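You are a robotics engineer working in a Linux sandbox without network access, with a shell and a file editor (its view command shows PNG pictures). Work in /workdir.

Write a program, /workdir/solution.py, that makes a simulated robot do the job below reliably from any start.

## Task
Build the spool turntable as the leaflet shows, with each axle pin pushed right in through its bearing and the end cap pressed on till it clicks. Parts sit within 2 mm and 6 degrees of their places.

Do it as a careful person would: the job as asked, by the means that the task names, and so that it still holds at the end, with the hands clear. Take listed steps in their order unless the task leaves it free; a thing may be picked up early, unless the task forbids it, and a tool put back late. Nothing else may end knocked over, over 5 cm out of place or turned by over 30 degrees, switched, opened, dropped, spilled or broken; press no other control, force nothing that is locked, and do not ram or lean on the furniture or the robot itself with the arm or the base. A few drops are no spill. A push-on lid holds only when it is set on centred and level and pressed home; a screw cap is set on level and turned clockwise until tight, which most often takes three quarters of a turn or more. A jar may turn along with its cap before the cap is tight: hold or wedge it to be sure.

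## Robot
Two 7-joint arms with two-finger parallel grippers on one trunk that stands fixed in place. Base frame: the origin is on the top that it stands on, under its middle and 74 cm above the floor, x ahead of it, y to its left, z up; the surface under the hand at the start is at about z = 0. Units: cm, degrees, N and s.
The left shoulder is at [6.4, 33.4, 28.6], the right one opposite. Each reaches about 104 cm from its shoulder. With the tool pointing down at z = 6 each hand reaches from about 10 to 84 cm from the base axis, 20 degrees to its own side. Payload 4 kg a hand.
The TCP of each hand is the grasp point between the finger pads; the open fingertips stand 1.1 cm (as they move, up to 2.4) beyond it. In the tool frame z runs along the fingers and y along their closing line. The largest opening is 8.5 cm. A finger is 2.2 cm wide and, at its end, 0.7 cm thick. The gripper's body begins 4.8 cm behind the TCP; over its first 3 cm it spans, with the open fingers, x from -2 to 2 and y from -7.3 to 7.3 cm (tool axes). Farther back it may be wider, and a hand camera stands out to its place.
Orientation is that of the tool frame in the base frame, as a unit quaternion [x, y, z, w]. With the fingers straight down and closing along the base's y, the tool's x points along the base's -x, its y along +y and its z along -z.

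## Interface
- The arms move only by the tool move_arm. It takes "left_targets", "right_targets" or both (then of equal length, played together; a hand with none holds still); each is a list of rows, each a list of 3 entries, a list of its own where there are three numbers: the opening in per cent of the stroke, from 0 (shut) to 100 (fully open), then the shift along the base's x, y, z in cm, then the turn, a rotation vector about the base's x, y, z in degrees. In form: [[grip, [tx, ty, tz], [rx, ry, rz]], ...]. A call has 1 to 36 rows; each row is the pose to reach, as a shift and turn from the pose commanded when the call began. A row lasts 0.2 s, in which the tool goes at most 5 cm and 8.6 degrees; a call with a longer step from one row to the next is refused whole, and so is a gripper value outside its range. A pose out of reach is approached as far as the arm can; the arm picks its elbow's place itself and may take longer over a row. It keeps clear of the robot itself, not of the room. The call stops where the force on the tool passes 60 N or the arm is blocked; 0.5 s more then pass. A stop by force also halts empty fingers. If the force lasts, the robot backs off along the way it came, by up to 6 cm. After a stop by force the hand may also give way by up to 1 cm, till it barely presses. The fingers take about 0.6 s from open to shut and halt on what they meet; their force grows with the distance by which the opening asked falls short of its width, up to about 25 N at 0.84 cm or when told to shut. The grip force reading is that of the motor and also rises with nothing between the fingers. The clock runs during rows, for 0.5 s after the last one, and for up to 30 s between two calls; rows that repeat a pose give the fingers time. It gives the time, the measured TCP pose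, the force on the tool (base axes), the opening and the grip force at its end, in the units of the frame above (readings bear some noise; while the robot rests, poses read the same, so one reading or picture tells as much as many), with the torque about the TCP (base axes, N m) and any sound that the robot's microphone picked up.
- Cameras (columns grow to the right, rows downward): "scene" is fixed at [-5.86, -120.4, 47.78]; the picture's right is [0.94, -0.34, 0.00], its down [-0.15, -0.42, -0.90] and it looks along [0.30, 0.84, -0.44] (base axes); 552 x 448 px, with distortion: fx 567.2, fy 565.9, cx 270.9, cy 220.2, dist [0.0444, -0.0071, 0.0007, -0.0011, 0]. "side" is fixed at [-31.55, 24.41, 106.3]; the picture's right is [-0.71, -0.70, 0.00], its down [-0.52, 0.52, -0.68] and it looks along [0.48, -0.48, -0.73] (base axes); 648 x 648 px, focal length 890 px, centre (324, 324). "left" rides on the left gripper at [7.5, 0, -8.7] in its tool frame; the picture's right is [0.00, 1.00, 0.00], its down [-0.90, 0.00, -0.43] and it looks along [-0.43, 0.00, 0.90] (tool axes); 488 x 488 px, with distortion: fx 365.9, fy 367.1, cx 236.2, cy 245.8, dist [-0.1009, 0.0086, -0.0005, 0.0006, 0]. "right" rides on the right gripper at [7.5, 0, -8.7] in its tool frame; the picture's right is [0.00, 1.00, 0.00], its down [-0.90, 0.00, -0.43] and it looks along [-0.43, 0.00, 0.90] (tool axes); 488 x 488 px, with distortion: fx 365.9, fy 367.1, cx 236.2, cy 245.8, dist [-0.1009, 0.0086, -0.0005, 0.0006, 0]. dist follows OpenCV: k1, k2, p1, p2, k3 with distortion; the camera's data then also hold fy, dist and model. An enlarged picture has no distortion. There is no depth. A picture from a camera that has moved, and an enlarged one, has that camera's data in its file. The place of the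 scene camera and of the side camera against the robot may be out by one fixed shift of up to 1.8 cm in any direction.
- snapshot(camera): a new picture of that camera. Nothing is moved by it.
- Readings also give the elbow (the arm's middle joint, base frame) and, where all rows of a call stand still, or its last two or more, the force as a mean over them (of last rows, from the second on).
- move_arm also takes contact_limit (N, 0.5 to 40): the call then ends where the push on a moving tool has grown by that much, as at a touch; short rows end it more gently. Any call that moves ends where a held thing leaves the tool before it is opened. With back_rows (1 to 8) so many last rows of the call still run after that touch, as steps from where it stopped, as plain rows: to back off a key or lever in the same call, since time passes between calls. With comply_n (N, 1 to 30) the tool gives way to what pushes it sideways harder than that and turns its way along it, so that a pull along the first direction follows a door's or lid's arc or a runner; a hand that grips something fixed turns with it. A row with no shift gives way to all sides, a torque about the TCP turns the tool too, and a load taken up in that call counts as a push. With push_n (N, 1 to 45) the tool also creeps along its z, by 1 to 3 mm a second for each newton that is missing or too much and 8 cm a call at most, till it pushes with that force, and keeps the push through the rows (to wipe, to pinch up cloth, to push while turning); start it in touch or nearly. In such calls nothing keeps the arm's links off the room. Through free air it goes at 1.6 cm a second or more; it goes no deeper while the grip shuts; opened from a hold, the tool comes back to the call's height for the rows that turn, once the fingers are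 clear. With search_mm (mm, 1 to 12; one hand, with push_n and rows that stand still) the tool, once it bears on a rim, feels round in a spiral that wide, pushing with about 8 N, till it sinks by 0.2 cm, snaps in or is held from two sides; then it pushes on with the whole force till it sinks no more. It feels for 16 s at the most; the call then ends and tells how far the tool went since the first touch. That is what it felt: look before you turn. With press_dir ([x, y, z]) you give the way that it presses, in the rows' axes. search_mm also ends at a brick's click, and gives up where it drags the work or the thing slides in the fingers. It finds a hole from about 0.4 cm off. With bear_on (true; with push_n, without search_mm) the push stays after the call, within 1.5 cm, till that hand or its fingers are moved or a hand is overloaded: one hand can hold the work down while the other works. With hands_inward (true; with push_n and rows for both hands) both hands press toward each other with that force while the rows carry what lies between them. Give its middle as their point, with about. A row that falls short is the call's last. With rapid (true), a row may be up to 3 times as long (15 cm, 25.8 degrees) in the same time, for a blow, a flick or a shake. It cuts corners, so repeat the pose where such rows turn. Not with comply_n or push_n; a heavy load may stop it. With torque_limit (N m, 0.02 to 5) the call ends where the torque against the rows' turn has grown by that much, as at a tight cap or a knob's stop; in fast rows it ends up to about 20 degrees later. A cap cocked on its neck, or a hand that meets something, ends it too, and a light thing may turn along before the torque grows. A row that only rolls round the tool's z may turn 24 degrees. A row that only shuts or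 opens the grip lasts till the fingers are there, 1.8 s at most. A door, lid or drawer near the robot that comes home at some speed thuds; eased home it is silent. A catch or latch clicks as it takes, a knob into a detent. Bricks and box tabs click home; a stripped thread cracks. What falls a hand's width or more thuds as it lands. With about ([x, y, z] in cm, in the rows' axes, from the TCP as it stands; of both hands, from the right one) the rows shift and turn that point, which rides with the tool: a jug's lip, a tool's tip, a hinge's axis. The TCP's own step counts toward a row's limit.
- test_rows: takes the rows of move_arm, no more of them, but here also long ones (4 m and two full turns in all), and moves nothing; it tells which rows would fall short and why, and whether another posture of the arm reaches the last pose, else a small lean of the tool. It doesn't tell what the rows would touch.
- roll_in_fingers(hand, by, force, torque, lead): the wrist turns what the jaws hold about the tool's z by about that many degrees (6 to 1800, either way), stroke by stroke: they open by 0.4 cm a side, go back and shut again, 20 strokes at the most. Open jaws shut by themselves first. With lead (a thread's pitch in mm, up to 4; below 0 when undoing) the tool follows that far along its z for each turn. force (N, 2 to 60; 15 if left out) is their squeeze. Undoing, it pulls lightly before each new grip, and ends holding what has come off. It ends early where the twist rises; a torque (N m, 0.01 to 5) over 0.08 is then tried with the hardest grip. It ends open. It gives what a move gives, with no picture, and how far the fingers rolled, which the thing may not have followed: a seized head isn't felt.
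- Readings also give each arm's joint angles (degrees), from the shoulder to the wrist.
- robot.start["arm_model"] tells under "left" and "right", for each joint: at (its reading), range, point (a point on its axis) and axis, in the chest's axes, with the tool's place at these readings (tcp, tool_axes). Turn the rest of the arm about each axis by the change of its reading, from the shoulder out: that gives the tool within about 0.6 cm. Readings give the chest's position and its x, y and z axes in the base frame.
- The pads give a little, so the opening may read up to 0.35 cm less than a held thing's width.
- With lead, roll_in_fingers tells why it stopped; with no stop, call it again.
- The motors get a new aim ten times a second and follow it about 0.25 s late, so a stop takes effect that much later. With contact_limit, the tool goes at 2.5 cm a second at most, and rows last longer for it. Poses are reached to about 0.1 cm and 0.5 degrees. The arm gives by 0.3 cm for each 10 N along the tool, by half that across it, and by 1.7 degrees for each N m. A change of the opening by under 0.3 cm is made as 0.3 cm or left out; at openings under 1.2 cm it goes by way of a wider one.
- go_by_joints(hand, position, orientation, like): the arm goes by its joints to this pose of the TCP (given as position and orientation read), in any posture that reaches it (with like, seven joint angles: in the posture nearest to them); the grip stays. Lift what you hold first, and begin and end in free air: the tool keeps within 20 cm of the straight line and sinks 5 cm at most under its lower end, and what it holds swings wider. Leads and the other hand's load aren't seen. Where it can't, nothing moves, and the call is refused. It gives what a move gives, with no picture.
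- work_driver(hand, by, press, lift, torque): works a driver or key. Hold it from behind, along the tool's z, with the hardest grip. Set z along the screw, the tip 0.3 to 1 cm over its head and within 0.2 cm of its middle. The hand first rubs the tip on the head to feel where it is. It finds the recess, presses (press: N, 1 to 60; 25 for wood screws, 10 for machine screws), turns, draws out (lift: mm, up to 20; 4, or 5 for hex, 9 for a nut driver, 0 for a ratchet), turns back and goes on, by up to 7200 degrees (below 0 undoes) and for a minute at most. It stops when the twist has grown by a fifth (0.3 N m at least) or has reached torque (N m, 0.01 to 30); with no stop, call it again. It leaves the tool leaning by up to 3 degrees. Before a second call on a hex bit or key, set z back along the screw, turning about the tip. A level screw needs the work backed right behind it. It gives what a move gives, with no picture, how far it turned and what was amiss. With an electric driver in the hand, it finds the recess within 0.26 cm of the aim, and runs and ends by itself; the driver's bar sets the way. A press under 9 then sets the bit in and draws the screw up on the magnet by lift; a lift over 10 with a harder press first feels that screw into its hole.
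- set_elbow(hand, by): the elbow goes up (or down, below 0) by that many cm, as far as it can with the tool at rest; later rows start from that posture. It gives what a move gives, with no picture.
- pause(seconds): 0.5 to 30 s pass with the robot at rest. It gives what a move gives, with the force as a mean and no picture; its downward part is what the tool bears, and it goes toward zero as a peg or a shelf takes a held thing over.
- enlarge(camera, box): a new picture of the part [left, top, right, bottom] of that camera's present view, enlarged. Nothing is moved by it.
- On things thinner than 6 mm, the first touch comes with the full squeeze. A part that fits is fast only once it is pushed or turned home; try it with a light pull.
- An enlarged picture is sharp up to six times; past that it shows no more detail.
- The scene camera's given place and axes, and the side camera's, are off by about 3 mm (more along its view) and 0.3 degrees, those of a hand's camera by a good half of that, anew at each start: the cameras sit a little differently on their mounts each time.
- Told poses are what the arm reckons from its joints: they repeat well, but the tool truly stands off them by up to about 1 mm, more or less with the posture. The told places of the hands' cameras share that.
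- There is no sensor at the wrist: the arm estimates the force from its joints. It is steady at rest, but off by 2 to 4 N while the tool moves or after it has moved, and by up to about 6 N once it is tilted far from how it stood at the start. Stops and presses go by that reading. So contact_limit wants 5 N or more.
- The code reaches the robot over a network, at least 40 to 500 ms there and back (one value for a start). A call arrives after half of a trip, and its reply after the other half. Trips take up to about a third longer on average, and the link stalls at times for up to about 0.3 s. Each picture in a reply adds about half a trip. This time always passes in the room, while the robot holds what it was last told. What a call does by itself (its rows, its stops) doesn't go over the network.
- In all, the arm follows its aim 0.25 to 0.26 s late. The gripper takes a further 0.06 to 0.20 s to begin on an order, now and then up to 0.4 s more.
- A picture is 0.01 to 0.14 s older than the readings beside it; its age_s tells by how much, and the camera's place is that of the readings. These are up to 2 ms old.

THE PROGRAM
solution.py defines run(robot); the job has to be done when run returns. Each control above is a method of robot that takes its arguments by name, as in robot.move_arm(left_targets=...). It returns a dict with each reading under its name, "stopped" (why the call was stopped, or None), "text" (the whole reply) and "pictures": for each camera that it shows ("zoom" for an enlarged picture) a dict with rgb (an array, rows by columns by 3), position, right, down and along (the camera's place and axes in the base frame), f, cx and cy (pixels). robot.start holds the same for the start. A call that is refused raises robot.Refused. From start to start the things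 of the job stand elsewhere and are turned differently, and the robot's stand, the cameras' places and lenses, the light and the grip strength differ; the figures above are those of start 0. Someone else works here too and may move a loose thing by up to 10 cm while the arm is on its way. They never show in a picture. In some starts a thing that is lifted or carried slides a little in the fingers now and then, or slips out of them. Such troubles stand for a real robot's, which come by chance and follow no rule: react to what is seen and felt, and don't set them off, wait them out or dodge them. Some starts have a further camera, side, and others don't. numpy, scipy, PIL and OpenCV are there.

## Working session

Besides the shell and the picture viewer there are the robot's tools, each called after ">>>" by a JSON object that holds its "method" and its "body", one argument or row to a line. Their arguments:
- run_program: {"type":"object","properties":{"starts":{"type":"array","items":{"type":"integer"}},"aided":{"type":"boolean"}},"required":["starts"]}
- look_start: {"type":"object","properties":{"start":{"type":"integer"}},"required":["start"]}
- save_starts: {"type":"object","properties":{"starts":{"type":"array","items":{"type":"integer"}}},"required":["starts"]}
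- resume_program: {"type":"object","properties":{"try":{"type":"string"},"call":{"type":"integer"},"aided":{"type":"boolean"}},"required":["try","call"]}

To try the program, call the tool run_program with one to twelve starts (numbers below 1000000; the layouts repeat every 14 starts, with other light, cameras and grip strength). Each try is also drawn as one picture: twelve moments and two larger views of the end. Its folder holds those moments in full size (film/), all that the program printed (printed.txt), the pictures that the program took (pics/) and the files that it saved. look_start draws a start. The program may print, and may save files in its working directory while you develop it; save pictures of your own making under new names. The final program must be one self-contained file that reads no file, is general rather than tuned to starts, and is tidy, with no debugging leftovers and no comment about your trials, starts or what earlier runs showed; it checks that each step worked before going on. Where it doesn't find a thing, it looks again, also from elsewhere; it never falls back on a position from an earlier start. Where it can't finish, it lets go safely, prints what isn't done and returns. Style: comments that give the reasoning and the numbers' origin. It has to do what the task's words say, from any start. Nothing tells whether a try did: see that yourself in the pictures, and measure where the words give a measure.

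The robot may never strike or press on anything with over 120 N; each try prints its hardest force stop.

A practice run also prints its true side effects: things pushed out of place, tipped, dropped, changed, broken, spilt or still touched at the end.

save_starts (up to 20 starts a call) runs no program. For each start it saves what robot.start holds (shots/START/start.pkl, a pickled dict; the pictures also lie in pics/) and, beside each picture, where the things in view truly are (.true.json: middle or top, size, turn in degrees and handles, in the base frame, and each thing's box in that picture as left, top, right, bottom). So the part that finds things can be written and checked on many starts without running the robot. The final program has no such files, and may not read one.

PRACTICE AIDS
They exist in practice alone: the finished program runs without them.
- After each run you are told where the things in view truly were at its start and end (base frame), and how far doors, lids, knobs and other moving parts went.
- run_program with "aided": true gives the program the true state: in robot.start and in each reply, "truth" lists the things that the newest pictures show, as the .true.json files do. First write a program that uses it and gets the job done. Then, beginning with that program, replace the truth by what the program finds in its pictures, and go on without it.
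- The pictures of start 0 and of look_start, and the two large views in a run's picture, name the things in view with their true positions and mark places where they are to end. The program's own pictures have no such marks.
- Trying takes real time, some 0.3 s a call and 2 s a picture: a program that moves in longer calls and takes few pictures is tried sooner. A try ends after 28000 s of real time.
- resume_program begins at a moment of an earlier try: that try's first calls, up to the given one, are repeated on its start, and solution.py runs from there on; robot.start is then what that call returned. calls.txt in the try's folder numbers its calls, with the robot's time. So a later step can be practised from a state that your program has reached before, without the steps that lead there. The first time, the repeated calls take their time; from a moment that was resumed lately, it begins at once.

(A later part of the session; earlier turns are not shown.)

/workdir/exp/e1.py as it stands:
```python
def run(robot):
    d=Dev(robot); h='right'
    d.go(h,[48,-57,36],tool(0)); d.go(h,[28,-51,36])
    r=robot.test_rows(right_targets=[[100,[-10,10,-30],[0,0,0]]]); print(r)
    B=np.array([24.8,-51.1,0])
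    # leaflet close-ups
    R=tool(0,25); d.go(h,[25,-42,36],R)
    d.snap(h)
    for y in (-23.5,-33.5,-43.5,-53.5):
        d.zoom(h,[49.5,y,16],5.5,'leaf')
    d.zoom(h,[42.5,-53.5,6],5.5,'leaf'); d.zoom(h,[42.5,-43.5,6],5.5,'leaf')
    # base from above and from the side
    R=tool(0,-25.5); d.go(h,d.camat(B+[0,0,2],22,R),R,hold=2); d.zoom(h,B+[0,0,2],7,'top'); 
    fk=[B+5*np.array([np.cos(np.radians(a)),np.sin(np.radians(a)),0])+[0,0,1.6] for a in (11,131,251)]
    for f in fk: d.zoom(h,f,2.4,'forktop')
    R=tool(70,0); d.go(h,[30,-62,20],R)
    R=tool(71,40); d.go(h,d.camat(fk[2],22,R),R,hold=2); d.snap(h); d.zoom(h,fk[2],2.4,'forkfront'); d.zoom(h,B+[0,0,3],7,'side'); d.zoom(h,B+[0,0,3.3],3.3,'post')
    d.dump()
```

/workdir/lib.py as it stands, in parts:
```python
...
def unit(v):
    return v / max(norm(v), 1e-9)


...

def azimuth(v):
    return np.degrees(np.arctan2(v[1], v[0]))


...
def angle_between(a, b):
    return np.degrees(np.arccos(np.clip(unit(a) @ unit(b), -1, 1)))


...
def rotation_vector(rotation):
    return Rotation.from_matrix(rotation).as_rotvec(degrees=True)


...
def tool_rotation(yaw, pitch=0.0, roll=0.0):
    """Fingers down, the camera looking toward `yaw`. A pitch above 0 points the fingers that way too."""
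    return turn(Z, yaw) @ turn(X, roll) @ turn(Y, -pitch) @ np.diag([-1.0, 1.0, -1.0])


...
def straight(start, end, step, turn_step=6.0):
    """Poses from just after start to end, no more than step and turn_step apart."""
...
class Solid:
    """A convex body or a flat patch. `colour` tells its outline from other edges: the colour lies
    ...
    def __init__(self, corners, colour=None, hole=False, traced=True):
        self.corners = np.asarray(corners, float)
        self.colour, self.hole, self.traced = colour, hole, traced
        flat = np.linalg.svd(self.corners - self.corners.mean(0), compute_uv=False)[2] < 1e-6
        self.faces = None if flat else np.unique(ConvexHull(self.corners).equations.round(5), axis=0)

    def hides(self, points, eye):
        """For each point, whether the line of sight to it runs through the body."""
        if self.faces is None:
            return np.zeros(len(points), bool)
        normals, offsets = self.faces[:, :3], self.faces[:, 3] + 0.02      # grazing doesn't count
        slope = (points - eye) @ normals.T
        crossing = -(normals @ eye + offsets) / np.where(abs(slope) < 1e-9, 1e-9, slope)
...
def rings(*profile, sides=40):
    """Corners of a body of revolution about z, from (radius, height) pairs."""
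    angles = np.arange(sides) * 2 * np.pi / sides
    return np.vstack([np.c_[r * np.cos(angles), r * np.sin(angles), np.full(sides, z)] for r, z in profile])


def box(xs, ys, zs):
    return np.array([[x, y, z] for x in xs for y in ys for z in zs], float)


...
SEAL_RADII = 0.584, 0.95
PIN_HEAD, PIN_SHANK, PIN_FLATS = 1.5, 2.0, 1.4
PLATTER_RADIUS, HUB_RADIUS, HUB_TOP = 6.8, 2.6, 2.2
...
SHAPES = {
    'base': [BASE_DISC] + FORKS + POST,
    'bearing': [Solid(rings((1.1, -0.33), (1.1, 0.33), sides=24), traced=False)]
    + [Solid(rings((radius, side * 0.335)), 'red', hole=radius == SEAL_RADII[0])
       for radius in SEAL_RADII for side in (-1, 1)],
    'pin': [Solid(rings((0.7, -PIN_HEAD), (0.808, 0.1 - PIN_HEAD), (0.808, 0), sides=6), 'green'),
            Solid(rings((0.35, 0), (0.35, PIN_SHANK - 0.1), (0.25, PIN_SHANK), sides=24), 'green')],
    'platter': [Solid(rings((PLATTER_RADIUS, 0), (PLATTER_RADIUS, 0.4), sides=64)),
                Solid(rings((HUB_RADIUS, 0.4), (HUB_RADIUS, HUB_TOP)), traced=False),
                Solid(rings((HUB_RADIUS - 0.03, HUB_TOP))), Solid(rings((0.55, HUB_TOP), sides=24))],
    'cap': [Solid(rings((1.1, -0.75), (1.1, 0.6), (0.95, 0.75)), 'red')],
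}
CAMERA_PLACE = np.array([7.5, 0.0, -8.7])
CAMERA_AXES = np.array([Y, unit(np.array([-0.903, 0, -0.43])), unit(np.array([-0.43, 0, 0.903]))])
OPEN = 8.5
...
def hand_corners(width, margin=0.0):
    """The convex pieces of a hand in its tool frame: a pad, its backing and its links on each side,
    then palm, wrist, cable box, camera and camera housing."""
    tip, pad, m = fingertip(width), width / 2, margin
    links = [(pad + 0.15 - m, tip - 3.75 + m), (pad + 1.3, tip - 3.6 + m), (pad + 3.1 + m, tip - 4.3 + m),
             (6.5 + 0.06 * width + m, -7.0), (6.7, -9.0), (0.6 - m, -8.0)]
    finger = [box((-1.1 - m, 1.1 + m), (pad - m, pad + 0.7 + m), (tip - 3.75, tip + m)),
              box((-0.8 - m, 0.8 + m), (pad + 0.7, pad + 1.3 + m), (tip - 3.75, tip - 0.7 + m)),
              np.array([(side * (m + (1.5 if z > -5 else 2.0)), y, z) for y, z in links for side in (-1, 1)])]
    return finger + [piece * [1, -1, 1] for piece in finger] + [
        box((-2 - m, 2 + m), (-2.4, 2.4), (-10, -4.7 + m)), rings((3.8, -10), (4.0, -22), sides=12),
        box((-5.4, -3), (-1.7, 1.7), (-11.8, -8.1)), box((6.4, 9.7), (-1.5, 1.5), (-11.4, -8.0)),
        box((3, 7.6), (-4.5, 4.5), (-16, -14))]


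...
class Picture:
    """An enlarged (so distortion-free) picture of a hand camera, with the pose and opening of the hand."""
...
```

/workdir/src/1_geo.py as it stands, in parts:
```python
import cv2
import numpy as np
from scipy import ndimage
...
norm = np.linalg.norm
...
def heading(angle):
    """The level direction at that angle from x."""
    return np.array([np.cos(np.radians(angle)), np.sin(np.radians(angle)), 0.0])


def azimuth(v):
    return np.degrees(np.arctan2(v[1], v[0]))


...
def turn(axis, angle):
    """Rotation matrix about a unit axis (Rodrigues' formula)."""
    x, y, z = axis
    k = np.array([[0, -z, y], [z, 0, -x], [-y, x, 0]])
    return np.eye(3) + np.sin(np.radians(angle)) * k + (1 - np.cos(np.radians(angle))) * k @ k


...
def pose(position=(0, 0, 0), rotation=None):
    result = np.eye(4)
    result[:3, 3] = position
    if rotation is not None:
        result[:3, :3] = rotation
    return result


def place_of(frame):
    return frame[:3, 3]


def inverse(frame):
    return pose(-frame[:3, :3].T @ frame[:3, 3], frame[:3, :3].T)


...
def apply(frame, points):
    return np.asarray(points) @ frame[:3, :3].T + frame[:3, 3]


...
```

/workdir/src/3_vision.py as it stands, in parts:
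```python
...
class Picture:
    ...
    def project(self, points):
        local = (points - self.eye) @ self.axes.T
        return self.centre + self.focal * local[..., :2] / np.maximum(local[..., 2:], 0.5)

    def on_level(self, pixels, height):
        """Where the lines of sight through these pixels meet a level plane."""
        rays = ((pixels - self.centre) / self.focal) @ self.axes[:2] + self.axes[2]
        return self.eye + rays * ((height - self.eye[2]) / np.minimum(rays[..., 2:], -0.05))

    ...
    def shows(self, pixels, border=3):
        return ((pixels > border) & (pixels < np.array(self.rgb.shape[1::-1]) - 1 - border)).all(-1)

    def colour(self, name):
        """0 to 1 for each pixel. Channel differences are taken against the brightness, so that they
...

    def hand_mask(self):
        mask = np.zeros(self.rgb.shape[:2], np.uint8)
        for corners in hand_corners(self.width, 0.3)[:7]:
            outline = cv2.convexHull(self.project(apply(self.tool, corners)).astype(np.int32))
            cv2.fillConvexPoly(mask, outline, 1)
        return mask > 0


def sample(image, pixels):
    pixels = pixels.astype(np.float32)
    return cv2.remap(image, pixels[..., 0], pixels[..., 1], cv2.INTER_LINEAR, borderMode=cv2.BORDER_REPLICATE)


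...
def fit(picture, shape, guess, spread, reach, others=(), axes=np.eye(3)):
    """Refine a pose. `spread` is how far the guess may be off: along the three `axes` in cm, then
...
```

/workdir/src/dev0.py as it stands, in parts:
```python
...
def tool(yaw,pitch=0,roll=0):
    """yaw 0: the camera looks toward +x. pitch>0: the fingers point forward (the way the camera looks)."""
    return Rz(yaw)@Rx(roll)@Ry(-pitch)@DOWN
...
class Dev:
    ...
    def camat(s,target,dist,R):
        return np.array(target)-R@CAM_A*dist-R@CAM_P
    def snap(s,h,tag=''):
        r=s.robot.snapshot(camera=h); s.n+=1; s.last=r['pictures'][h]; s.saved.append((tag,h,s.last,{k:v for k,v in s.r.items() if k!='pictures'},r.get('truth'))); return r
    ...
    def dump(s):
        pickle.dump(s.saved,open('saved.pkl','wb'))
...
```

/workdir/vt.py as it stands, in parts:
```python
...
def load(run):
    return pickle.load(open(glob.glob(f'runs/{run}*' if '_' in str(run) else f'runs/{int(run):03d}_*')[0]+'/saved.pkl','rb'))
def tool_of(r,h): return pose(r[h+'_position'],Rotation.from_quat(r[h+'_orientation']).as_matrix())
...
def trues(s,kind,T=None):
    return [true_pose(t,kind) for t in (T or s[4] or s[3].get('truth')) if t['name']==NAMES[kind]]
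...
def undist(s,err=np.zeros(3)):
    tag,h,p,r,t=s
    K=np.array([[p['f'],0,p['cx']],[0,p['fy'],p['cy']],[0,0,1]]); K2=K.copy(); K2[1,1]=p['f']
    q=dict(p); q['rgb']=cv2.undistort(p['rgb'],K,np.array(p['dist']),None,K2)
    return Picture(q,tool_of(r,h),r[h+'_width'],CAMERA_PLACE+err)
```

View /workdir/pics/m.png

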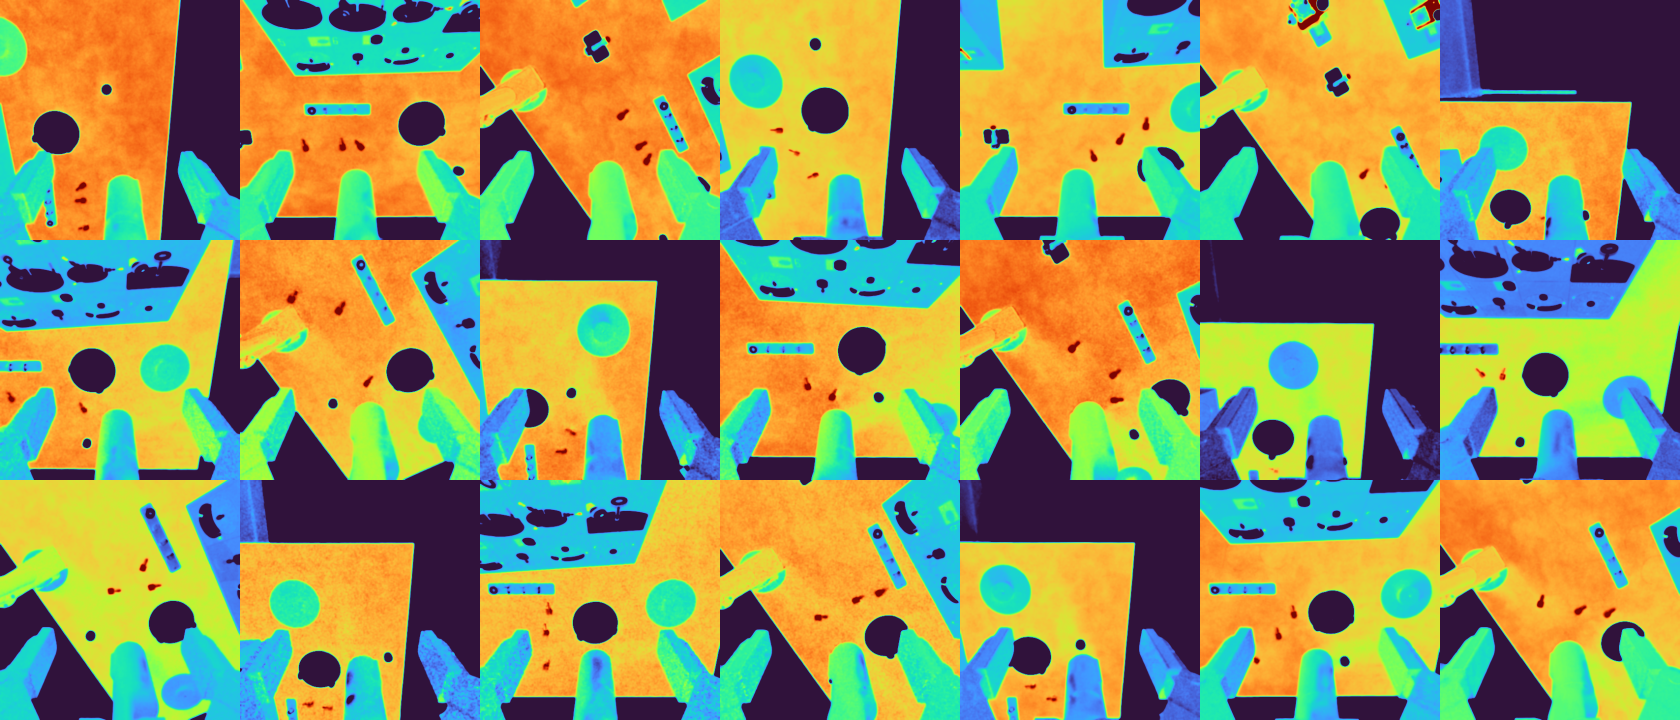

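```bash
cd /workdir; python3 - <<'E'
s=open('src/3_vision.py').read()
a=s.index("    def hand_mask(self):"); b=s.index("def sample(")
s=s[:a]+'''    def blueness(self):
        smooth = cv2.GaussianBlur(self.rgb, (0, 0), 1.0) + 8
        return np.log(smooth[..., 2] / smooth[..., 0])

    def covered_by(self, bodies):
        """The pixels that these (solid, pose) pairs fill, with a border of a few pixels."""
        mask = np.zeros(self.rgb.shape[:2], np.uint8)
        for solid, frame in bodies:
            corners = apply(frame, solid.corners)
            if ((corners - self.eye) @ self.axes[2]).max() > 1:
                cv2.fillConvexPoly(mask, cv2.convexHull(self.project(corners).astype(np.int32)), 1)
        return cv2.dilate(mask, np.ones((11, 11), np.uint8)) > 0


'''+s[b:]
s+='''

def best_fit(picture, shape, guesses, *arguments):
    return max((fit(picture, shape, guess, *arguments) for guess in guesses), key=lambda f: f.support)


# The light grey side faces of the fully open fingers, in the tool frame.
FINGER_FACES = [Solid(box([1.04], [side * 4.45, side * 4.965], [-2.61, 0.87]), 'lighter') for side in (-1, 1)]


def measure_mount(picture):
    """Where the camera sits on the hand, from where it sees the open fingers; None if they are unclear."""
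    bare = copy.copy(picture)
    bare.hand = []
    found = fit(bare, FINGER_FACES, picture.tool, [0.4] * 3 + [0.15] * 3, 0.6, (), picture.tool[:3, :3])
    return apply(inverse(found.pose), picture.eye) if found.support > 0.7 else None
'''
s=s.replace("""    found = fit(bare, FINGER_FACES, picture.tool, [0.4] * 3 + [0.15] * 3, 0.6, (), picture.tool[:3, :3])
    return apply(inverse(found.pose), picture.eye) if found.support > 0.7 else None""","""    found = fit(bare, FINGER_FACES, picture.tool, [0.4] * 3 + [0.15] * 3, 0.6, (), picture.tool[:3, :3])
    error = place_of(found.pose) - place_of(picture.tool)
    return apply(inverse(picture.tool), picture.eye - error) if found.support > 0.7 else None""")
open('src/3_vision.py','w').write(s)
s=open('src/1_geo.py').read()
s=s.replace("import cv2\n","import copy\nfrom functools import lru_cache\n\nimport cv2\n")
open('src/1_geo.py','w').write(s)
E
cat > src/4_map.py <<'E'


# ----------------------------------------------------------------------------------------------
# The table from above: where the parts roughly lie, and what else stands in the way.
# ----------------------------------------------------------------------------------------------

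CELL = 0.25
GRID = np.stack(np.meshgrid(np.arange(-25, 62, CELL), np.arange(-105, 55, CELL), indexing='ij'), -1)


def cell_of(points):
    index = np.rint((np.asarray(points)[..., :2] - GRID[0, 0]) / CELL).astype(int)
    return np.clip(index[..., 0], 0, GRID.shape[0] - 1), np.clip(index[..., 1], 0, GRID.shape[1] - 1)


def ring_kernel(inner, outer):
    steps = np.arange(-int(outer / CELL), int(outer / CELL) + 1) * CELL
    radius = np.hypot(*np.meshgrid(steps, steps))
    return ((radius >= inner) & (radius <= outer)).astype(np.uint8)


def grown(mask, distance):
    return cv2.dilate(mask.astype(np.uint8), ring_kernel(0, distance)) > 0


class TopView:
    """Counts for each cell of the table how many pictures showed it, and in which colour."""

    def __init__(self):
        self.seen = np.zeros(GRID.shape[:2], np.float32)
        self.votes = {name: self.seen.copy() for name in ('table', 'grey', 'green', 'red', 'orange')}

    def add(self, picture, table_blueness, in_the_way):
        # Half a cm up is about the middle of the parts, so that they keep their place from all sides.
        points = np.dstack([GRID, np.full(GRID.shape[:2], 0.5)])
        pixels = picture.project(points)
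        steep = norm(GRID - picture.eye[:2], axis=2) < 2 * picture.eye[2]
        covered = picture.covered_by(picture.hand + in_the_way).astype(np.float32)
        seen = picture.shows(pixels) & steep & (sample(covered, pixels) == 0)
        colours = {name: picture.colour(name) for name in ('green', 'red', 'orange')}
        plain = np.maximum.reduce(list(colours.values())) < 0.3
        # Grey things are about 0.24 less blue than the table under any light.
        offset = picture.blueness() - table_blueness
        colours['table'] = plain & (abs(offset) < 0.125)
        colours['grey'] = plain & (offset < -0.125) & (offset > -0.5)
        self.seen += seen
        for name, image in colours.items():
            self.votes[name] += seen * sample(image.astype(np.float32), pixels)

    def share(self, name):
        return self.votes[name] / np.maximum(self.seen, 1)

    def blobs(self, mask, smallest, largest, ground=False):
        """The points of each patch of that area (cm2) that has table, or known `ground`, around it.
        That leaves out the drawings on the leaflets and the coloured bits of other equipment."""
        labels, _ = ndimage.label(mask)
        areas = np.bincount(labels.ravel()) * CELL ** 2
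        for label in np.flatnonzero((areas >= smallest) & (areas <= largest)):
            patch = labels == label
            around = grown(patch, 1.75) & ~grown(patch, 0.75) & (self.seen > 0)
            if around.any() and np.maximum(self.share('table'), ground)[around].mean() > 0.55:
                yield GRID[patch]

    def disc(self, name, radius):
        """The middle of the best disc of that colour and size with table around it, or None."""
        def mean(colour, kernel):
            def spread(image):
                return cv2.filter2D(image, -1, kernel / kernel.sum(), borderType=cv2.BORDER_CONSTANT)
            seen = spread(np.minimum(self.seen, 1))
            return np.where(seen > 0.4, spread(self.share(colour)) / np.maximum(seen, 0.4), 0)
        inside = mean(name, ring_kernel(radius - 2.5, radius - 0.25))
        outside = mean('table', ring_kernel(radius + 0.25, radius + 1.5))
        best = np.unravel_index((inside + outside).argmax(), inside.shape)
        return GRID[best] if inside[best] > 0.7 and outside[best] > 0.55 else None

    def rack(self):
        """The pose of the bearing rack, a grey strip of 18.5 x 3 cm, with x toward the flat bearing."""
        strip = (self.share('table') < 0.5) & (self.share('grey') + self.share('red') > 0.4)
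        for points in self.blobs(strip, 35, 90):
            centre, sides, angle = cv2.minAreaRect(points.astype(np.float32))
            if 17 < max(sides) < 21 and min(sides) < 5:
                along = heading(angle if sides[0] > sides[1] else angle + 90)
                offsets = (points - centre) @ along[:2]
                redness = self.share('red')[cell_of(points)]
                sign = 1 if redness[offsets > 6].sum() > redness[offsets < -6].sum() else -1
                return pose([*centre, 0], turn(Z, azimuth(sign * along)))
        return None

    def obstacle_heights(self, explained):
        """How high things may be where no picture showed the table, apart from the `explained` cells."""
        free = (self.votes['table'] > 0.6) | explained
        # Wide unknown areas are the leaflets or what lies past the table. A leaflet is 27 cm high
        # and leans away at 58 degrees, so count up from the last free cell on the robot's side.
        kernel = np.ones((int(8 / CELL) + 1, int(24 / CELL) + 1), np.uint8)
        wide = grown(cv2.morphologyEx((~free).astype(np.uint8), cv2.MORPH_OPEN, kernel), 3.0) & ~free
        rows = np.arange(len(free))[:, None]
        last_free = np.maximum.accumulate(np.where(free, rows, -1), axis=0)
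        slope = np.where(last_free < 0, 0, np.minimum(1 + 1.7 * CELL * (rows - last_free), 28))
        # The other equipment on the table is up to 8 cm high. Thin lines are edges and scratches.
        small = cv2.morphologyEx((~free & ~wide).astype(np.uint8), cv2.MORPH_OPEN, ring_kernel(0, 1.25))
        return np.where(wide, slope, 9.0 * small).astype(np.float32)
E
cat > t/t8.py <<'E'
from vt import *
COLS=[(Solid(rings((5.2,0),(5.2,45),sides=12),traced=False),pose([6,y,0])) for y in(33,-33)]+[(Solid(rings((5.2,0),(5.2,12),sides=12)),pose()),(Solid(box((-12,7.5),(-4,4),(8,14))),pose()),(Solid(box((-16,-2),(-4,4),(8,45))),pose())]
ims=[]
for st in (0,5,6,9,11,12,3):
    S=load(f'011_start{st}'); V=TopView()
    for idx in ([0],range(2,8)):
        Ps=[undist(S[i]) for i in idx]; vals=[]
        for P in Ps:
            g=P.on_level(np.stack(np.meshgrid(np.arange(488),np.arange(488)),-1),0)
            vals.append(P.blueness()[(g[...,0]>0)&(g[...,0]<32)&~P.covered_by(P.hand+COLS)])
        tint=np.median(np.concatenate(vals))
        for P in Ps: V.add(P,tint,COLS)
    T=S[7][4]+S[5][4]+S[3][4]+S[2][4]
    def e(kind,p): return min((np.array(p)-place_of(f)[:2] for f in trues(S[0],kind,T)),key=norm).round(1)
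    rk=V.rack()
    print(st,'tint',round(tint,2),'base',e('base',V.disc('orange',6.1)),'plat',e('platter',V.disc('grey',6.8)),'pins',[(e('pin',p.mean(0)),len(p)/16) for p in V.blobs(V.share('green')>.45,1.5,8)],
      'cap',[(e('cap',p.mean(0)),len(p)/16) for p in V.blobs(V.share('red')>.45,2.5,9)])
    print('   rack',azimuth(rk[:3,0]),np.unique(np.round([apply(inverse(rk),place_of(f))[:2] for f in trues(S[0],'bearing',T)],1),axis=0).tolist())
    H=V.obstacle_heights(np.zeros(GRID.shape[:2],bool))
    im=np.dstack([V.share('table')*160+V.share('grey')*180,V.share('green')*255+V.share('orange')*130+V.share('grey')*180+V.share('table')*60,V.share('red')*255+V.share('orange')*255+V.share('grey')*180]).clip(0,255).astype('u1')
    ims.append(np.hstack([im[::-1,::-1],cv2.applyColorMap((H*9).astype('u1'),cv2.COLORMAP_TURBO)[::-1,::-1]]))
ims.append(ims[0]*0)
cv2.imwrite('pics/m.png',cv2.resize(np.hstack([np.vstack(ims[:4]),np.vstack(ims[4:])]),None,fx=.7,fy=.7,interpolation=cv2.INTER_AREA))
E
time ./py t/t8.py
```

```text
0 tint 0.31 base [-0.1  0.1] plat [-0.1  0.1] pins [(array([-0.2,  0. ]), 4.0), (array([-0.2, -0.1]), 4.3125), (array([-0.2,  0.1]), 4.0)] cap [(array([-0. ,  0.1]), 5.5625), (array([13.2, 74.4]), 7.5)]
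   rack 90.0 [[-4.9, 0.1], [-0.9, 0.1], [3.1, 0.1], [6.5, 0.0]]
5 tint 0.25 base [-0.3 -0.3] plat [-0.2 -0.1] pins [(array([-0.1, -0.3]), 4.5), (array([-0.3, -0.2]), 4.5625), (array([-0.4, -0.2]), 4.5)] cap [(array([-0.3, -0.1]), 5.5625)]
   rack 88.56790161132812 [[-4.6, -0.0], [-0.6, 0.1], [3.4, 0.2], [6.8, 0.2]]
6 tint 0.23 base [0.1 0.1] plat [-0.1 -0. ] pins [(array([-0.1,  0. ]), 3.8125), (array([-0.1, -0.1]), 4.375), (array([-0.1,  0. ]), 4.3125)] cap [(array([-0.2, -0.1]), 6.375)]
   rack 90.0 [[-4.8, 0.1], [-0.8, 0.1], [3.2, 0.1], [6.6, 0.0]]
9 tint 0.25 base [ 0.1 -0.2] plat [ 0.2 -0.1] pins [(array([-0.2, -0. ]), 4.5), (array([-0.1, -0. ]), 4.6875), (array([-0.1, -0. ]), 4.375)] cap [(array([-0.1,  0. ]), 6.6875)]
   rack 90.0 [[-4.8, 0.1], [-0.8, 0.1], [3.2, 0.1], [6.6, 0.0]]
11 tint 0.17 base [-0.1 -0.3] plat [-0.1 -0. ] pins [(array([-0.1, -0.2]), 4.8125), (array([ 0. , -0.3]), 4.6875), (array([-0. , -0.4]), 4.1875)] cap [(array([-0. , -0.2]), 6.8125)]
   rack 90.0 [[-4.4, 0.2], [-0.4, 0.2], [3.6, 0.2], [7.0, 0.1]]
12 tint 0.26 base [0.1 0.1] plat [ 0.2 -0. ] pins [(array([-0.4,  0.2]), 4.8125), (array([-0.1,  0.2]), 4.5625), (array([-0.1,  0.2]), 4.4375)] cap [(array([0.3, 0.2]), 6.0625)]
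   rack 90.90938049554825 [[-4.9, 0.4], [-0.9, 0.3], [3.1, 0.3], [6.5, 0.1]]
3 tint 0.24 base [0.1 0.1] plat [ 0.3 -0.1] pins [(array([0.1, 0.1]), 4.3125), (array([0.1, 0.1]), 4.1875), (array([0.2, 0.1]), 4.375)] cap [(array([0.2, 0.1]), 6.75)]
   rack 90.0 [[-4.8, 0.3], [-0.8, 0.4], [3.2, 0.4], [6.6, 0.2]]
real	0m4.952s
user	0m4.950s
sys	0m0.327s
```

View /workdir/pics/m.png

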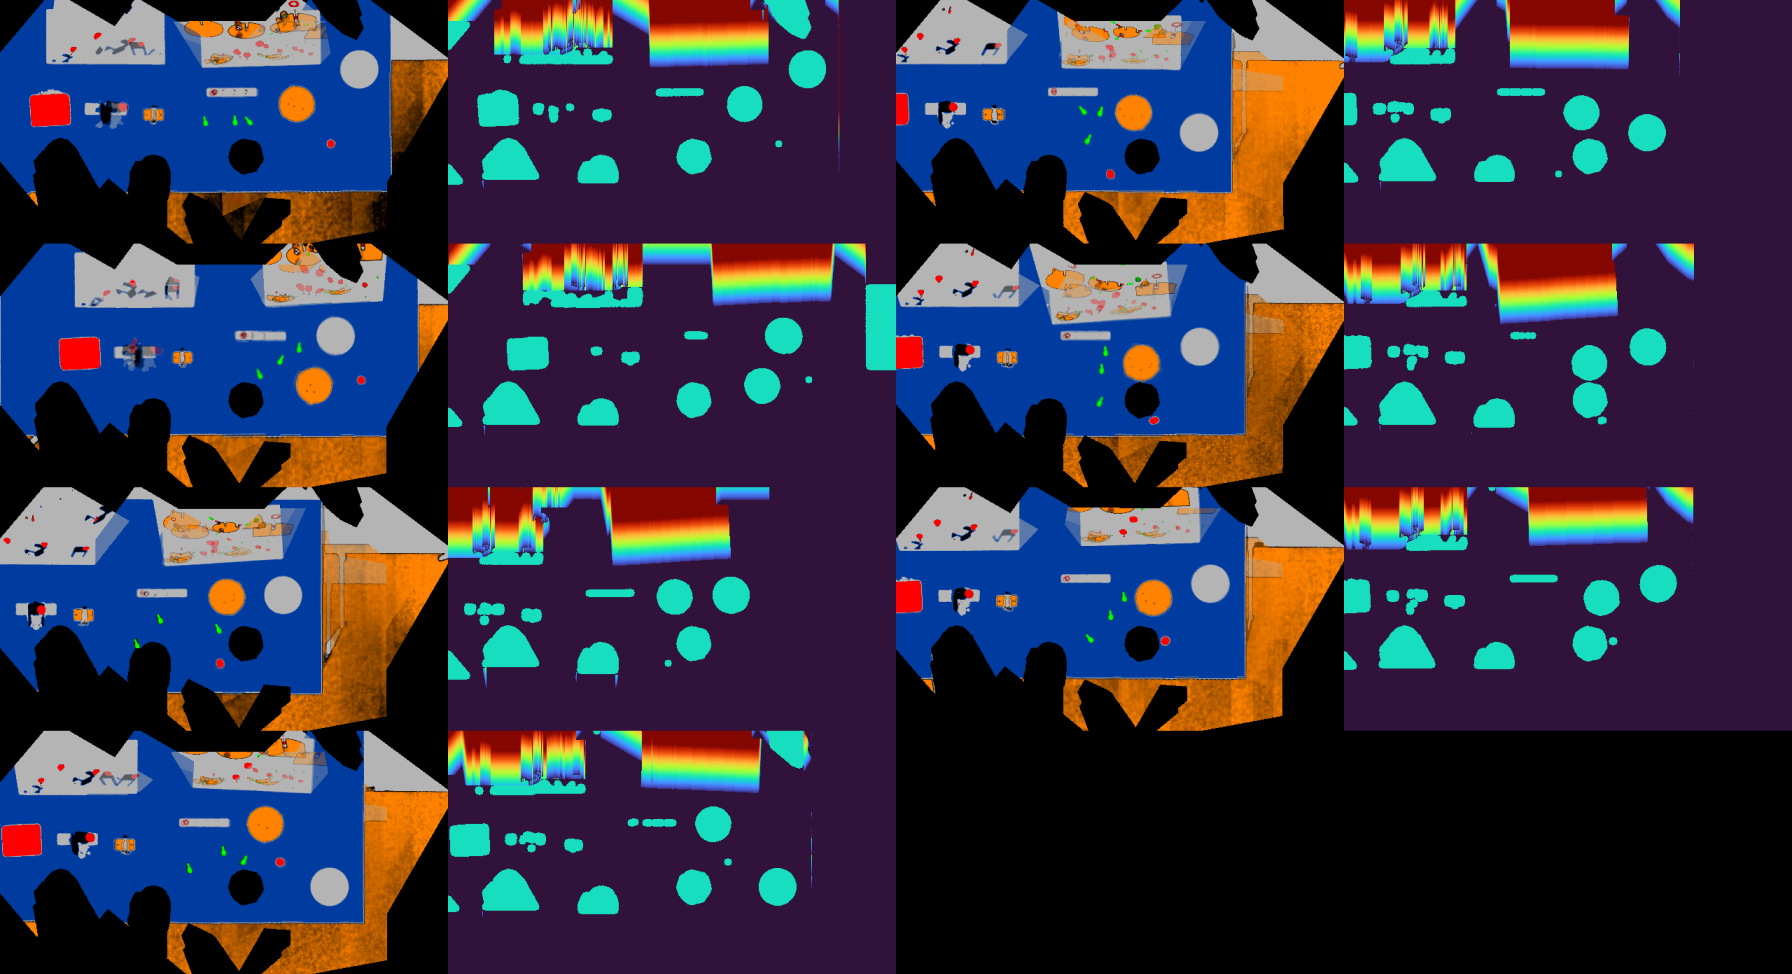

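```bash
cd /workdir; python3 - <<'E'
s=open('src/4_map.py').read()
a=s.index("    def blobs("); b=s.index("    def disc(")
s=s[:a]+'''    def blobs(self, share, smallest, largest, ground=False):
        """The points of each patch of that area (cm2) that has table, or known `ground`, around it,
        the clearest first. That leaves out the leaflets' drawings and bits of other equipment."""
        labels, _ = ndimage.label(share > 0.45)
        areas = np.bincount(labels.ravel()) * CELL ** 2
        found = []
        for label in np.flatnonzero((areas >= smallest) & (areas <= largest)):
            patch = labels == label
            around = grown(patch, 1.75) & ~grown(patch, 0.75) & (self.seen > 0)
            clear = np.maximum(self.share('table'), ground)[around].mean() if around.any() else 0
            if clear > 0.55:
                found.append((clear * share[patch].mean(), GRID[patch]))
        return [points for _, points in sorted(found, key=lambda entry: -entry[0])]

'''+s[b:]
s=s.replace("""        strip = (self.share('table') < 0.5) & (self.share('grey') + self.share('red') > 0.4)
        for points in self.blobs(strip, 35, 90):""","""        for points in self.blobs(self.share('grey') + self.share('red'), 35, 90):""")
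s=s.replace("""        free = (self.votes['table'] > 0.6) | explained
""","""        # Only what hangs together with the table counts as free: the leaflets have table-blue drawings.
        labels, _ = ndimage.label((self.votes['table'] > 0.6) | explained)
        free = labels == 1 + np.bincount(labels.ravel(), minlength=2)[1:].argmax()
""")
open('src/4_map.py','w').write(s)
s=open('src/2_shapes.py').read()
s=s.replace("""        self.faces = None if flat else np.unique(ConvexHull(self.corners).equations.round(5), axis=0)
""","""        self.faces = None if flat else np.unique(ConvexHull(self.corners).equations.round(5), axis=0)
        self.middle = self.corners.mean(0)
        self.radius = norm(self.corners - self.middle, axis=1).max()

    def distance(self, points):
        \"\"\"How far each point lies outside the body, or a little less near its edges.\"\"\"
        return (points @ self.faces[:, :3].T + self.faces[:, 3]).max(1)
""")
s=s.replace("rings((3.8, -10), (4.0, -22), sides=12)","rings((3.8, -10), (4.6, -33), sides=12)")
s=s.replace("PIN_HEAD, PIN_SHANK, PIN_FLATS = 1.5, 2.0, 1.4","PIN_HEAD, PIN_SHANK = 1.55, 1.95")
s=s.replace("Solid(rings((0.35, 0), (0.35, PIN_SHANK - 0.1), (0.25, PIN_SHANK), sides=24), 'green')","Solid(rings((0.375, 0), (0.375, PIN_SHANK - 0.1), (0.275, PIN_SHANK), sides=24), 'green')")
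s=s.replace("Solid(rings((1.1, -0.75), (1.1, 0.6), (0.95, 0.75)), 'red')","Solid(rings((1.06, -0.75), (1.1, -0.71), (1.1, 0.6), (0.95, 0.75)), 'red')")
s=s.replace("Solid(rings((HUB_RADIUS - 0.03, HUB_TOP)))","Solid(rings((HUB_RADIUS - 0.015, HUB_TOP)))")
s+='''

def surface_points(corners, spacing):
    """Points spread over the surface of a convex body."""
    points = []
    for triangle in corners[ConvexHull(corners).simplices]:
        count = int(norm(triangle - np.roll(triangle, 1, 0), axis=1).max() / spacing) + 1
        a, b = np.triu_indices(count + 1)
        points.append(np.c_[a, b - a, count - b] @ triangle / count)
    points = np.vstack(points)
    return np.vstack([corners, points[np.unique(np.rint(points / spacing), axis=0, return_index=True)[1]]])


@lru_cache(maxsize=None)
def hand_points(width):
    """Close together on the fingers, which work among the parts, and wider apart behind them."""
    spacings = [0.6, 0.8, 1.1] * 2 + [1.0, 2.5, 1.2, 1.2, 1.5]
    return np.vstack([surface_points(*piece) for piece in zip(hand_corners(width), spacings)])


PART_POINTS = {kind: np.vstack([surface_points(solid.corners, 0.8) for solid in shape if solid.faces is not None])
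               for kind, shape in SHAPES.items()}

# The bearing rack is screwed to the table: a plate, three slots for standing bearings and a peg.
RACK_SLOTS, RACK_PEG = (-4.75, -0.75, 3.25), 6.65
RACK = [Solid(box((-9.3, 9.3), (-1.5, 1.5), (0, 0.4)))]
RACK += [Solid(box((x - 0.7, x + 0.7), (-0.9, 0.9), (0.4, 1.1))) for x in RACK_SLOTS]

# The robot's own trunk, a pole that leans back from a bracket. Each arm stands on a column.
TRUNK = [Solid(rings((4.9, 0), (4.9, 9), sides=16)), Solid(box((-12, 7), (-3.5, 3.5), (8, 13))),
         Solid(box((-18, -1), (-4, 4), (13, 75)))]
COLUMN = Solid(np.vstack([rings((5.0, 0), (5.0, 75), sides=16), box([-5.8], (-2, 2), (0, 12))]))
'''
open('src/2_shapes.py','w').write(s)
E
cat > src/5_arm.py <<'E'


# ----------------------------------------------------------------------------------------------
# One arm: what it can reach, and its moves and pictures.
# ----------------------------------------------------------------------------------------------

class Setback(Exception):
    """Something didn't go as planned. The step is tried again from what is seen then."""


# From arm_model: shoulder to elbow, elbow to wrist, and wrist to TCP.
UPPER_ARM, FOREARM, WRIST = 42.1, 31.4, 30.95


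class Arm:
    def __init__(self, robot, name):
        self.robot, self.name = robot, name
        self.shoulder = np.array(robot.start['chest position']) + [*robot.start['arm_model'][name]['point'][0][:2], 0]
        self.lens = robot.start['pictures'][name]
        self.mounts = []
        self.table_blueness = None
        self.load, self.grasp = None, None       # the part in the fingers, and its pose in the tool frame
        self.grip = 100.0
        self.read(robot.start)

    def read(self, reply):
        self.tool = pose(reply[self.name + '_position'],
                         Rotation.from_quat(reply[self.name + '_orientation']).as_matrix())
        self.width = reply[self.name + '_width']
        self.force = np.array(reply[self.name + '_contact_force'])
        if self.load:
            self.load.pose = self.tool @ self.grasp
        return reply

    # ---- Reach

    def strain(self, tools):
        """For an array of tool poses: 0 where the arm is at ease with its elbow up, more near a limit,
        and infinite past it. The limits are those of joints 4, 6 and 7, less a margin."""
        pointing = tools[..., :3, 2]
        wrist = tools[..., :3, 3] - WRIST * pointing - self.shoulder
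        span = norm(wrist, axis=-1, keepdims=True)
        outward = wrist / span
        upward = Z - outward * outward[..., 2:]
        upward /= norm(upward, axis=-1, keepdims=True)
        along = (span ** 2 + FOREARM ** 2 - UPPER_ARM ** 2) / (2 * span)
        forearm = (along * outward - np.sqrt(np.maximum(FOREARM ** 2 - along ** 2, 0)) * upward) / FOREARM
        hinge = np.cross(forearm, pointing)
        bend = np.degrees(np.arctan2(norm(hinge, axis=-1), (forearm * pointing).sum(-1)))
        spin = np.degrees(np.arctan2((hinge * tools[..., :3, 0]).sum(-1), -(hinge * tools[..., :3, 1]).sum(-1)))
        # Joint 5 turns the hinge of the wrist out of the level when the tool leans sideways.
        twist = np.degrees(np.arccos(np.clip((hinge * np.cross(upward, outward)).sum(-1)
                                             / np.maximum(norm(hinge, axis=-1), 1e-6), -1, 1)))
        room = np.stack([(span[..., 0] - 25.2) / 2, (72.3 - span[..., 0]) / 3, (bend - 15) / 12, (112 - bend) / 8,
                         (163 - abs(spin)) / 20, (80 - twist) / 25, (150 - abs(azimuth_of(wrist))) / 10])
        return np.where((room > 0).all(0), 0.3 * (np.maximum(1 - room, 0) ** 2).sum(0), np.inf)

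    def coordinates(self, tool):
        """Numbers in which a straight line is an easy motion for the joints: the wrist's distance and
        bearing from the shoulder, the TCP's height, the tool's lean (two angles) and its spin."""
        wrist = place_of(tool) - WRIST * tool[:3, 2] - self.shoulder
        local = turn(Z, -azimuth(wrist)) @ tool[:3, :3]
        lean = unit(np.cross(-Z, local[:, 2])) * angle_between(-Z, local[:, 2])
        spin = azimuth((turn(unit(lean), -norm(lean)) @ local)[:, 0])
        return np.array([np.hypot(*wrist[:2]), azimuth(wrist), tool[2, 3], lean[0], lean[1], spin])

    def tool_at(self, coordinates):
        distance, bearing, height, *lean, spin = coordinates
        lean = np.array([*lean, 0])
        rotation = turn(Z, bearing) @ turn(unit(lean), norm(lean)) @ tool_rotation(180 + spin)
        position = self.shoulder + distance * heading(bearing) + WRIST * rotation[:, 2]
        return pose([*position[:2], height], rotation)

    def swing(self, start, end):
        """Poses along a straight line in those coordinates, at most 3 cm and 7 degrees apart."""
        probes = [self.tool_at(start + (end - start) * k) for k in np.linspace(0, 1, 9)]
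        count = 8 * max(max(norm(place_of(b) - place_of(a)) / 3, norm(rotation_vector(b[:3, :3] @ a[:3, :3].T)) / 7)
                        for a, b in zip(probes, probes[1:]))
        return [self.tool_at(start + (end - start) * k) for k in np.linspace(0, 1, int(count) + 2)[1:]]

    # ---- Moves

    def rows(self, path):
        """Rows count from the commanded pose. Counting them from the measured one instead takes
        out whatever error the last move left."""
        return [[float(self.grip), (place_of(goal) - place_of(self.tool)).tolist(),
                 rotation_vector(goal[:3, :3] @ self.tool[:3, :3].T).tolist()] for goal in path]

    def would_reach(self, path):
        """The robot's own test, which also knows where the arm would meet the rest of the robot."""
        every = len(path) // 30 + 1
        try:
            reply = self.robot.test_rows(**{self.name + '_targets': self.rows(path[::-every][::-1])})
        except self.robot.Refused:
            return False
        return not reply.get(self.name + ' hand would fall short')

    def command(self, path, **options):
        try:
            return self.read(self.robot.move_arm(**{self.name + '_targets': self.rows(path)}, **options))
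        except self.robot.Refused as reason:
            raise Setback(f'a move was refused ({reason})')

    def follow(self, path, **options):
        # 24 rows keep a call's whole turn under 180 degrees.
        for first in range(0, len(path), 24):
            reply = self.command(path[first:first + 24], **options)
            if reply['stopped']:
                raise Setback(f'the {self.name} arm stopped: {reply["stopped"]}')
            if norm(place_of(self.tool) - place_of(path[first:first + 24][-1])) > 1.0:
                raise Setback(f'the {self.name} arm fell short')

    def go(self, goal, step=2.0):
        self.follow(straight(self.tool, goal, step))

    def settle(self, goal):
        """Go there, and correct what error is left above 0.2 mm."""
        for _ in range(3):
            self.go(goal, 1.0)
            if norm(place_of(goal) - place_of(self.tool)) < 0.02:
                break

    def feel(self, goal, step=0.3, limit=7.0):
        """Go slowly, and stop at a touch. The force reading wanders by up to 4 N in motion.
        Returns how far short of the goal the hand is."""
        reply = self.command(straight(self.tool, goal, max(step, norm(place_of(goal) - place_of(self.tool)) / 34)),
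                             contact_limit=limit)
        return norm(place_of(goal) - place_of(self.tool)) if reply['stopped'] else 0.0

    def open_to(self, width):
        self.grip = float(np.clip(100 * width / OPEN, 0, 100))
        self.command([self.tool] * 2)

    def wait(self, seconds):
        self.read(self.robot.pause(seconds=seconds))

    # ---- Pictures

    @property
    def mount(self):
        return np.median(self.mounts, axis=0) if self.mounts else CAMERA_PLACE

    def look(self, points=None, border=0.5):
        """A picture of those points and `border` cm around them, or else of the whole view."""
        size = self.lens['rgb'].shape[0] - 1
        low, side = np.zeros(2), size
        if points is not None:
            local = (apply(inverse(self.tool), points) - self.mount) @ CAMERA_AXES.T
            depth = np.maximum(local[:, 2:], 3.0)
            slopes = np.clip(local[:, :2] / depth, -1, 1)
            slopes *= 1 + self.lens.get('dist', [0])[0] * (slopes ** 2).sum(1, keepdims=True)
            pixels = np.clip(self.lens['f'] * slopes + [self.lens['cx'], self.lens['cy']], 0, size)
            # Past six times a picture shows no more detail.
            side = int(np.clip(np.ptp(pixels, axis=0).max() + 2 * border * self.lens['f'] / depth.mean(), size / 6, size))
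            low = np.clip((pixels.min(0) + pixels.max(0) - side) / 2, 0, size - side)
        left, top = int(low[0]), int(low[1])
        reply = self.read(self.robot.enlarge(camera=self.name, box=[left, top, left + side, top + side]))
        return Picture(reply['pictures']['zoom'], self.tool, self.width, self.mount)
E
python3 - <<'E'
s=open('/workdir/src/1_geo.py').read()
s=s.replace("""def azimuth(v):
    return np.degrees(np.arctan2(v[1], v[0]))""","""def azimuth(v):
    return np.degrees(np.arctan2(v[..., 1], v[..., 0]))""")
open('/workdir/src/1_geo.py','w').write(s)
s=open('/workdir/src/5_arm.py').read()
s=s.replace("azimuth_of(","azimuth(")
open('/workdir/src/5_arm.py','w').write(s)
E
grep -rh "would fall" runs/00[27]*/printed.txt | head -5 | cut -c1-600; grep -l test_rows exp/*; cat > t/t9.py <<'E'
from vt import *
class R: start=pickle.load(open('shots/0/start.pkl','rb'))
A={h:Arm(R,h) for h in('left','right')}
import re
src=open('lib.py').read()
for s in load('011_start0')[:12]+load(9)[:3]:
    a=A[s[1]]; T=tool_of(s[3],s[1]); c=a.coordinates(T)
    print(s[3][s[1]+'_joint angles'],c.round(0),a.strain(T),np.abs(a.tool_at(c)-T).max().round(5))
print(len(hand_points(3.4)),{k:len(v) for k,v in PART_POINTS.items()})
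E
./py t/t9.py
```

```text
exp/e1.py
[-9.9, -15.1, -4.9, 106.4, 5.9, 81.4, -45.1] [20.  2. 38.  7. -7. 47.] 0.0 0.0
[-10.0, -15.1, -5.0, 106.4, 5.9, 81.4, -45.6] [20.  2. 38.  8. -7. 48.] 0.0 0.0
[-31.1, 14.0, 27.1, 80.0, 7.0, 80.7, -63.7] [ 41. -51.  38. -14.  -5. -69.] 0.0 0.0
[-37.2, -15.1, 35.3, 104.2, 11.7, 78.8, -18.8] [ 24. -86.  38.  -1. -10.  -4.] 0.0 0.0
[-18.9, -14.1, 21.7, 106.2, 5.3, 71.9, -0.3] [ 22. -48.  38.   2. -15.   8.] 0.0 0.0
[-2.0, -13.4, -1.3, 105.3, -0.4, 78.2, 0.8] [ 22.   0.  38.  -0. -10.  -0.] 0.0 0.0
[-53.8, -25.6, -85.3, 88.4, -12.3, 86.6, -62.9] [ 35.  66.  38. -15.   2. -96.] 0.0 0.0
[17.0, -21.0, -31.5, 106.4, -13.0, 82.1, 13.3] [ 19.  71.  38.  -2. -10. -11.] 0.0 0.0
[17.0, -21.0, -31.6, 106.4, -13.0, 82.1, 13.2] [ 19.  71.  38.  -2. -10. -11.] 0.0 0.0
[-25.4, 0.5, 19.2, 126.0, -0.4, 53.4, 0.9] [ 26. -44.  21.   0.  -0.  -0.] 0.0 0.0
[-24.3, 0.7, 20.4, 125.9, -0.5, 53.4, -88.9] [ 26. -44.  21.   0.  -0. -90.] 0.0 0.0
[-25.7, 0.7, 18.6, 125.9, -0.2, 53.5, 90.6] [ 26. -44.  21.  -0.  -0.  90.] 0.0 0.0
[-2.8, 20.7, 28.6, 127.7, -10.7, 49.4, 14.2] [ 31. -25.  12.  -0.  15.   0.] 0.0 0.0
[36.8, 11.1, 7.2, 123.4, -1.2, 60.5, 2.1] [31. 31. 18.  0. 15.  0.] 0.0 0.0
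[36.8, 11.1, 7.2, 123.4, -1.2, 60.5, 2.1] [31. 31. 18.  0. 15.  0.] 0.0 0.0
997 {'base': 977, 'bearing': 57, 'pin': 119, 'platter': 745, 'cap': 186}
```

```bash
cd /workdir; grep -n "test_rows" -A4 exp/e1.py | head -20 | cut -c1-220; grep -i "short\|reach" runs/002*/printed.txt | head -6 | cut -c1-500; ls runs/002*
```

```text
4:    r=robot.test_rows(right_targets=[[100,[-10,10,-30],[0,0,0]]]); print(r)
5-    B=np.array([24.8,-51.1,0])
6-    # leaflet close-ups
7-    R=tool(0,25); d.go(h,[25,-42,36],R)
8-    d.snap(h)
right hand out of reach, approached as far as the arm can: row 2 (row 2: joint 4, 7 at its end (1 is at the shoulder); short by 1.8 cm and 0.0 degrees)
calls.txt
film
film.png
pics
printed.txt
solution.py
```

```bash
cd /workdir; head -3 runs/002*/printed.txt | cut -c1-900; cat > exp/e10.py <<'E'
def run(robot):
    d=Dev(robot); h='right'
    def test(h,p,R,tag):
        p0,R0=d.pose(h)
        r=robot.test_rows(**{h+'_targets':[[100,[0,0,8],[0,0,0]],[100,(np.array(p)-p0).tolist(),Rot.from_matrix(R@R0.T).as_rotvec(degrees=True).tolist()]]})
        print(tag,{k:str(v)[:260] for k,v in r.items() if k not in('truth','text','pictures')})
    test(h,[35,-50,10],tool(60),'ok'); test(h,[15,-45,10],tool(60),'near')
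    r=robot.enlarge(camera='right',box=[0,0,487,487]); print(list(r),{k:v for k,v in r['pictures']['zoom'].items() if k!='rgb'})
    r=robot.enlarge(camera='right',box=[100,100,181,181]); print({k:v for k,v in r['pictures']['zoom'].items() if k in('f','cx','cy')},r['pictures']['zoom']['rgb'].shape)
    h='left'; d.go(h,[37,-3,36]); d.go(h,[35,15,36],tool(90)); d.go(h,[30,15,26],tool(180,15)); d.snap(h,'pole')
    R=tool(250,45); d.go(h,[25,25,30],tool(230,10)); d.go(h,d.camat([0,0,10],35,R),R); d.snap(h,'pole')
    d.go(h,[25,25,30],tool(230,10)); d.go(h,[25,10,30],tool(180,0))
    for x in (14,12,10,9,8,7): test(h,[x,0,3],tool(180),x)
    for y in (14,12,10,8,7,6): test(h,[6,y,3],tool(180),y)
    d.dump()
E
cat src/dev0.py exp/e10.py > solution.py
```

```text
1.95 times; it has an f, cx and cy of its own {'position': array([  -5.86, -120.4 ,   47.78]), 'right': array([ 0.9404, -0.3401,  0.    ]), 'down': array([-0.1513, -0.4184, -0.8956]), 'along': array([ 0.3046,  0.8422, -0.4449]), 'f': 1108.3, 'cx': 15.5, 'cy': 332.1, 'age_s': 0.102, 'rgb': (449, 552, 3)}
t: 1.5
left_position: [37.51, -2.66, 27.82]
```

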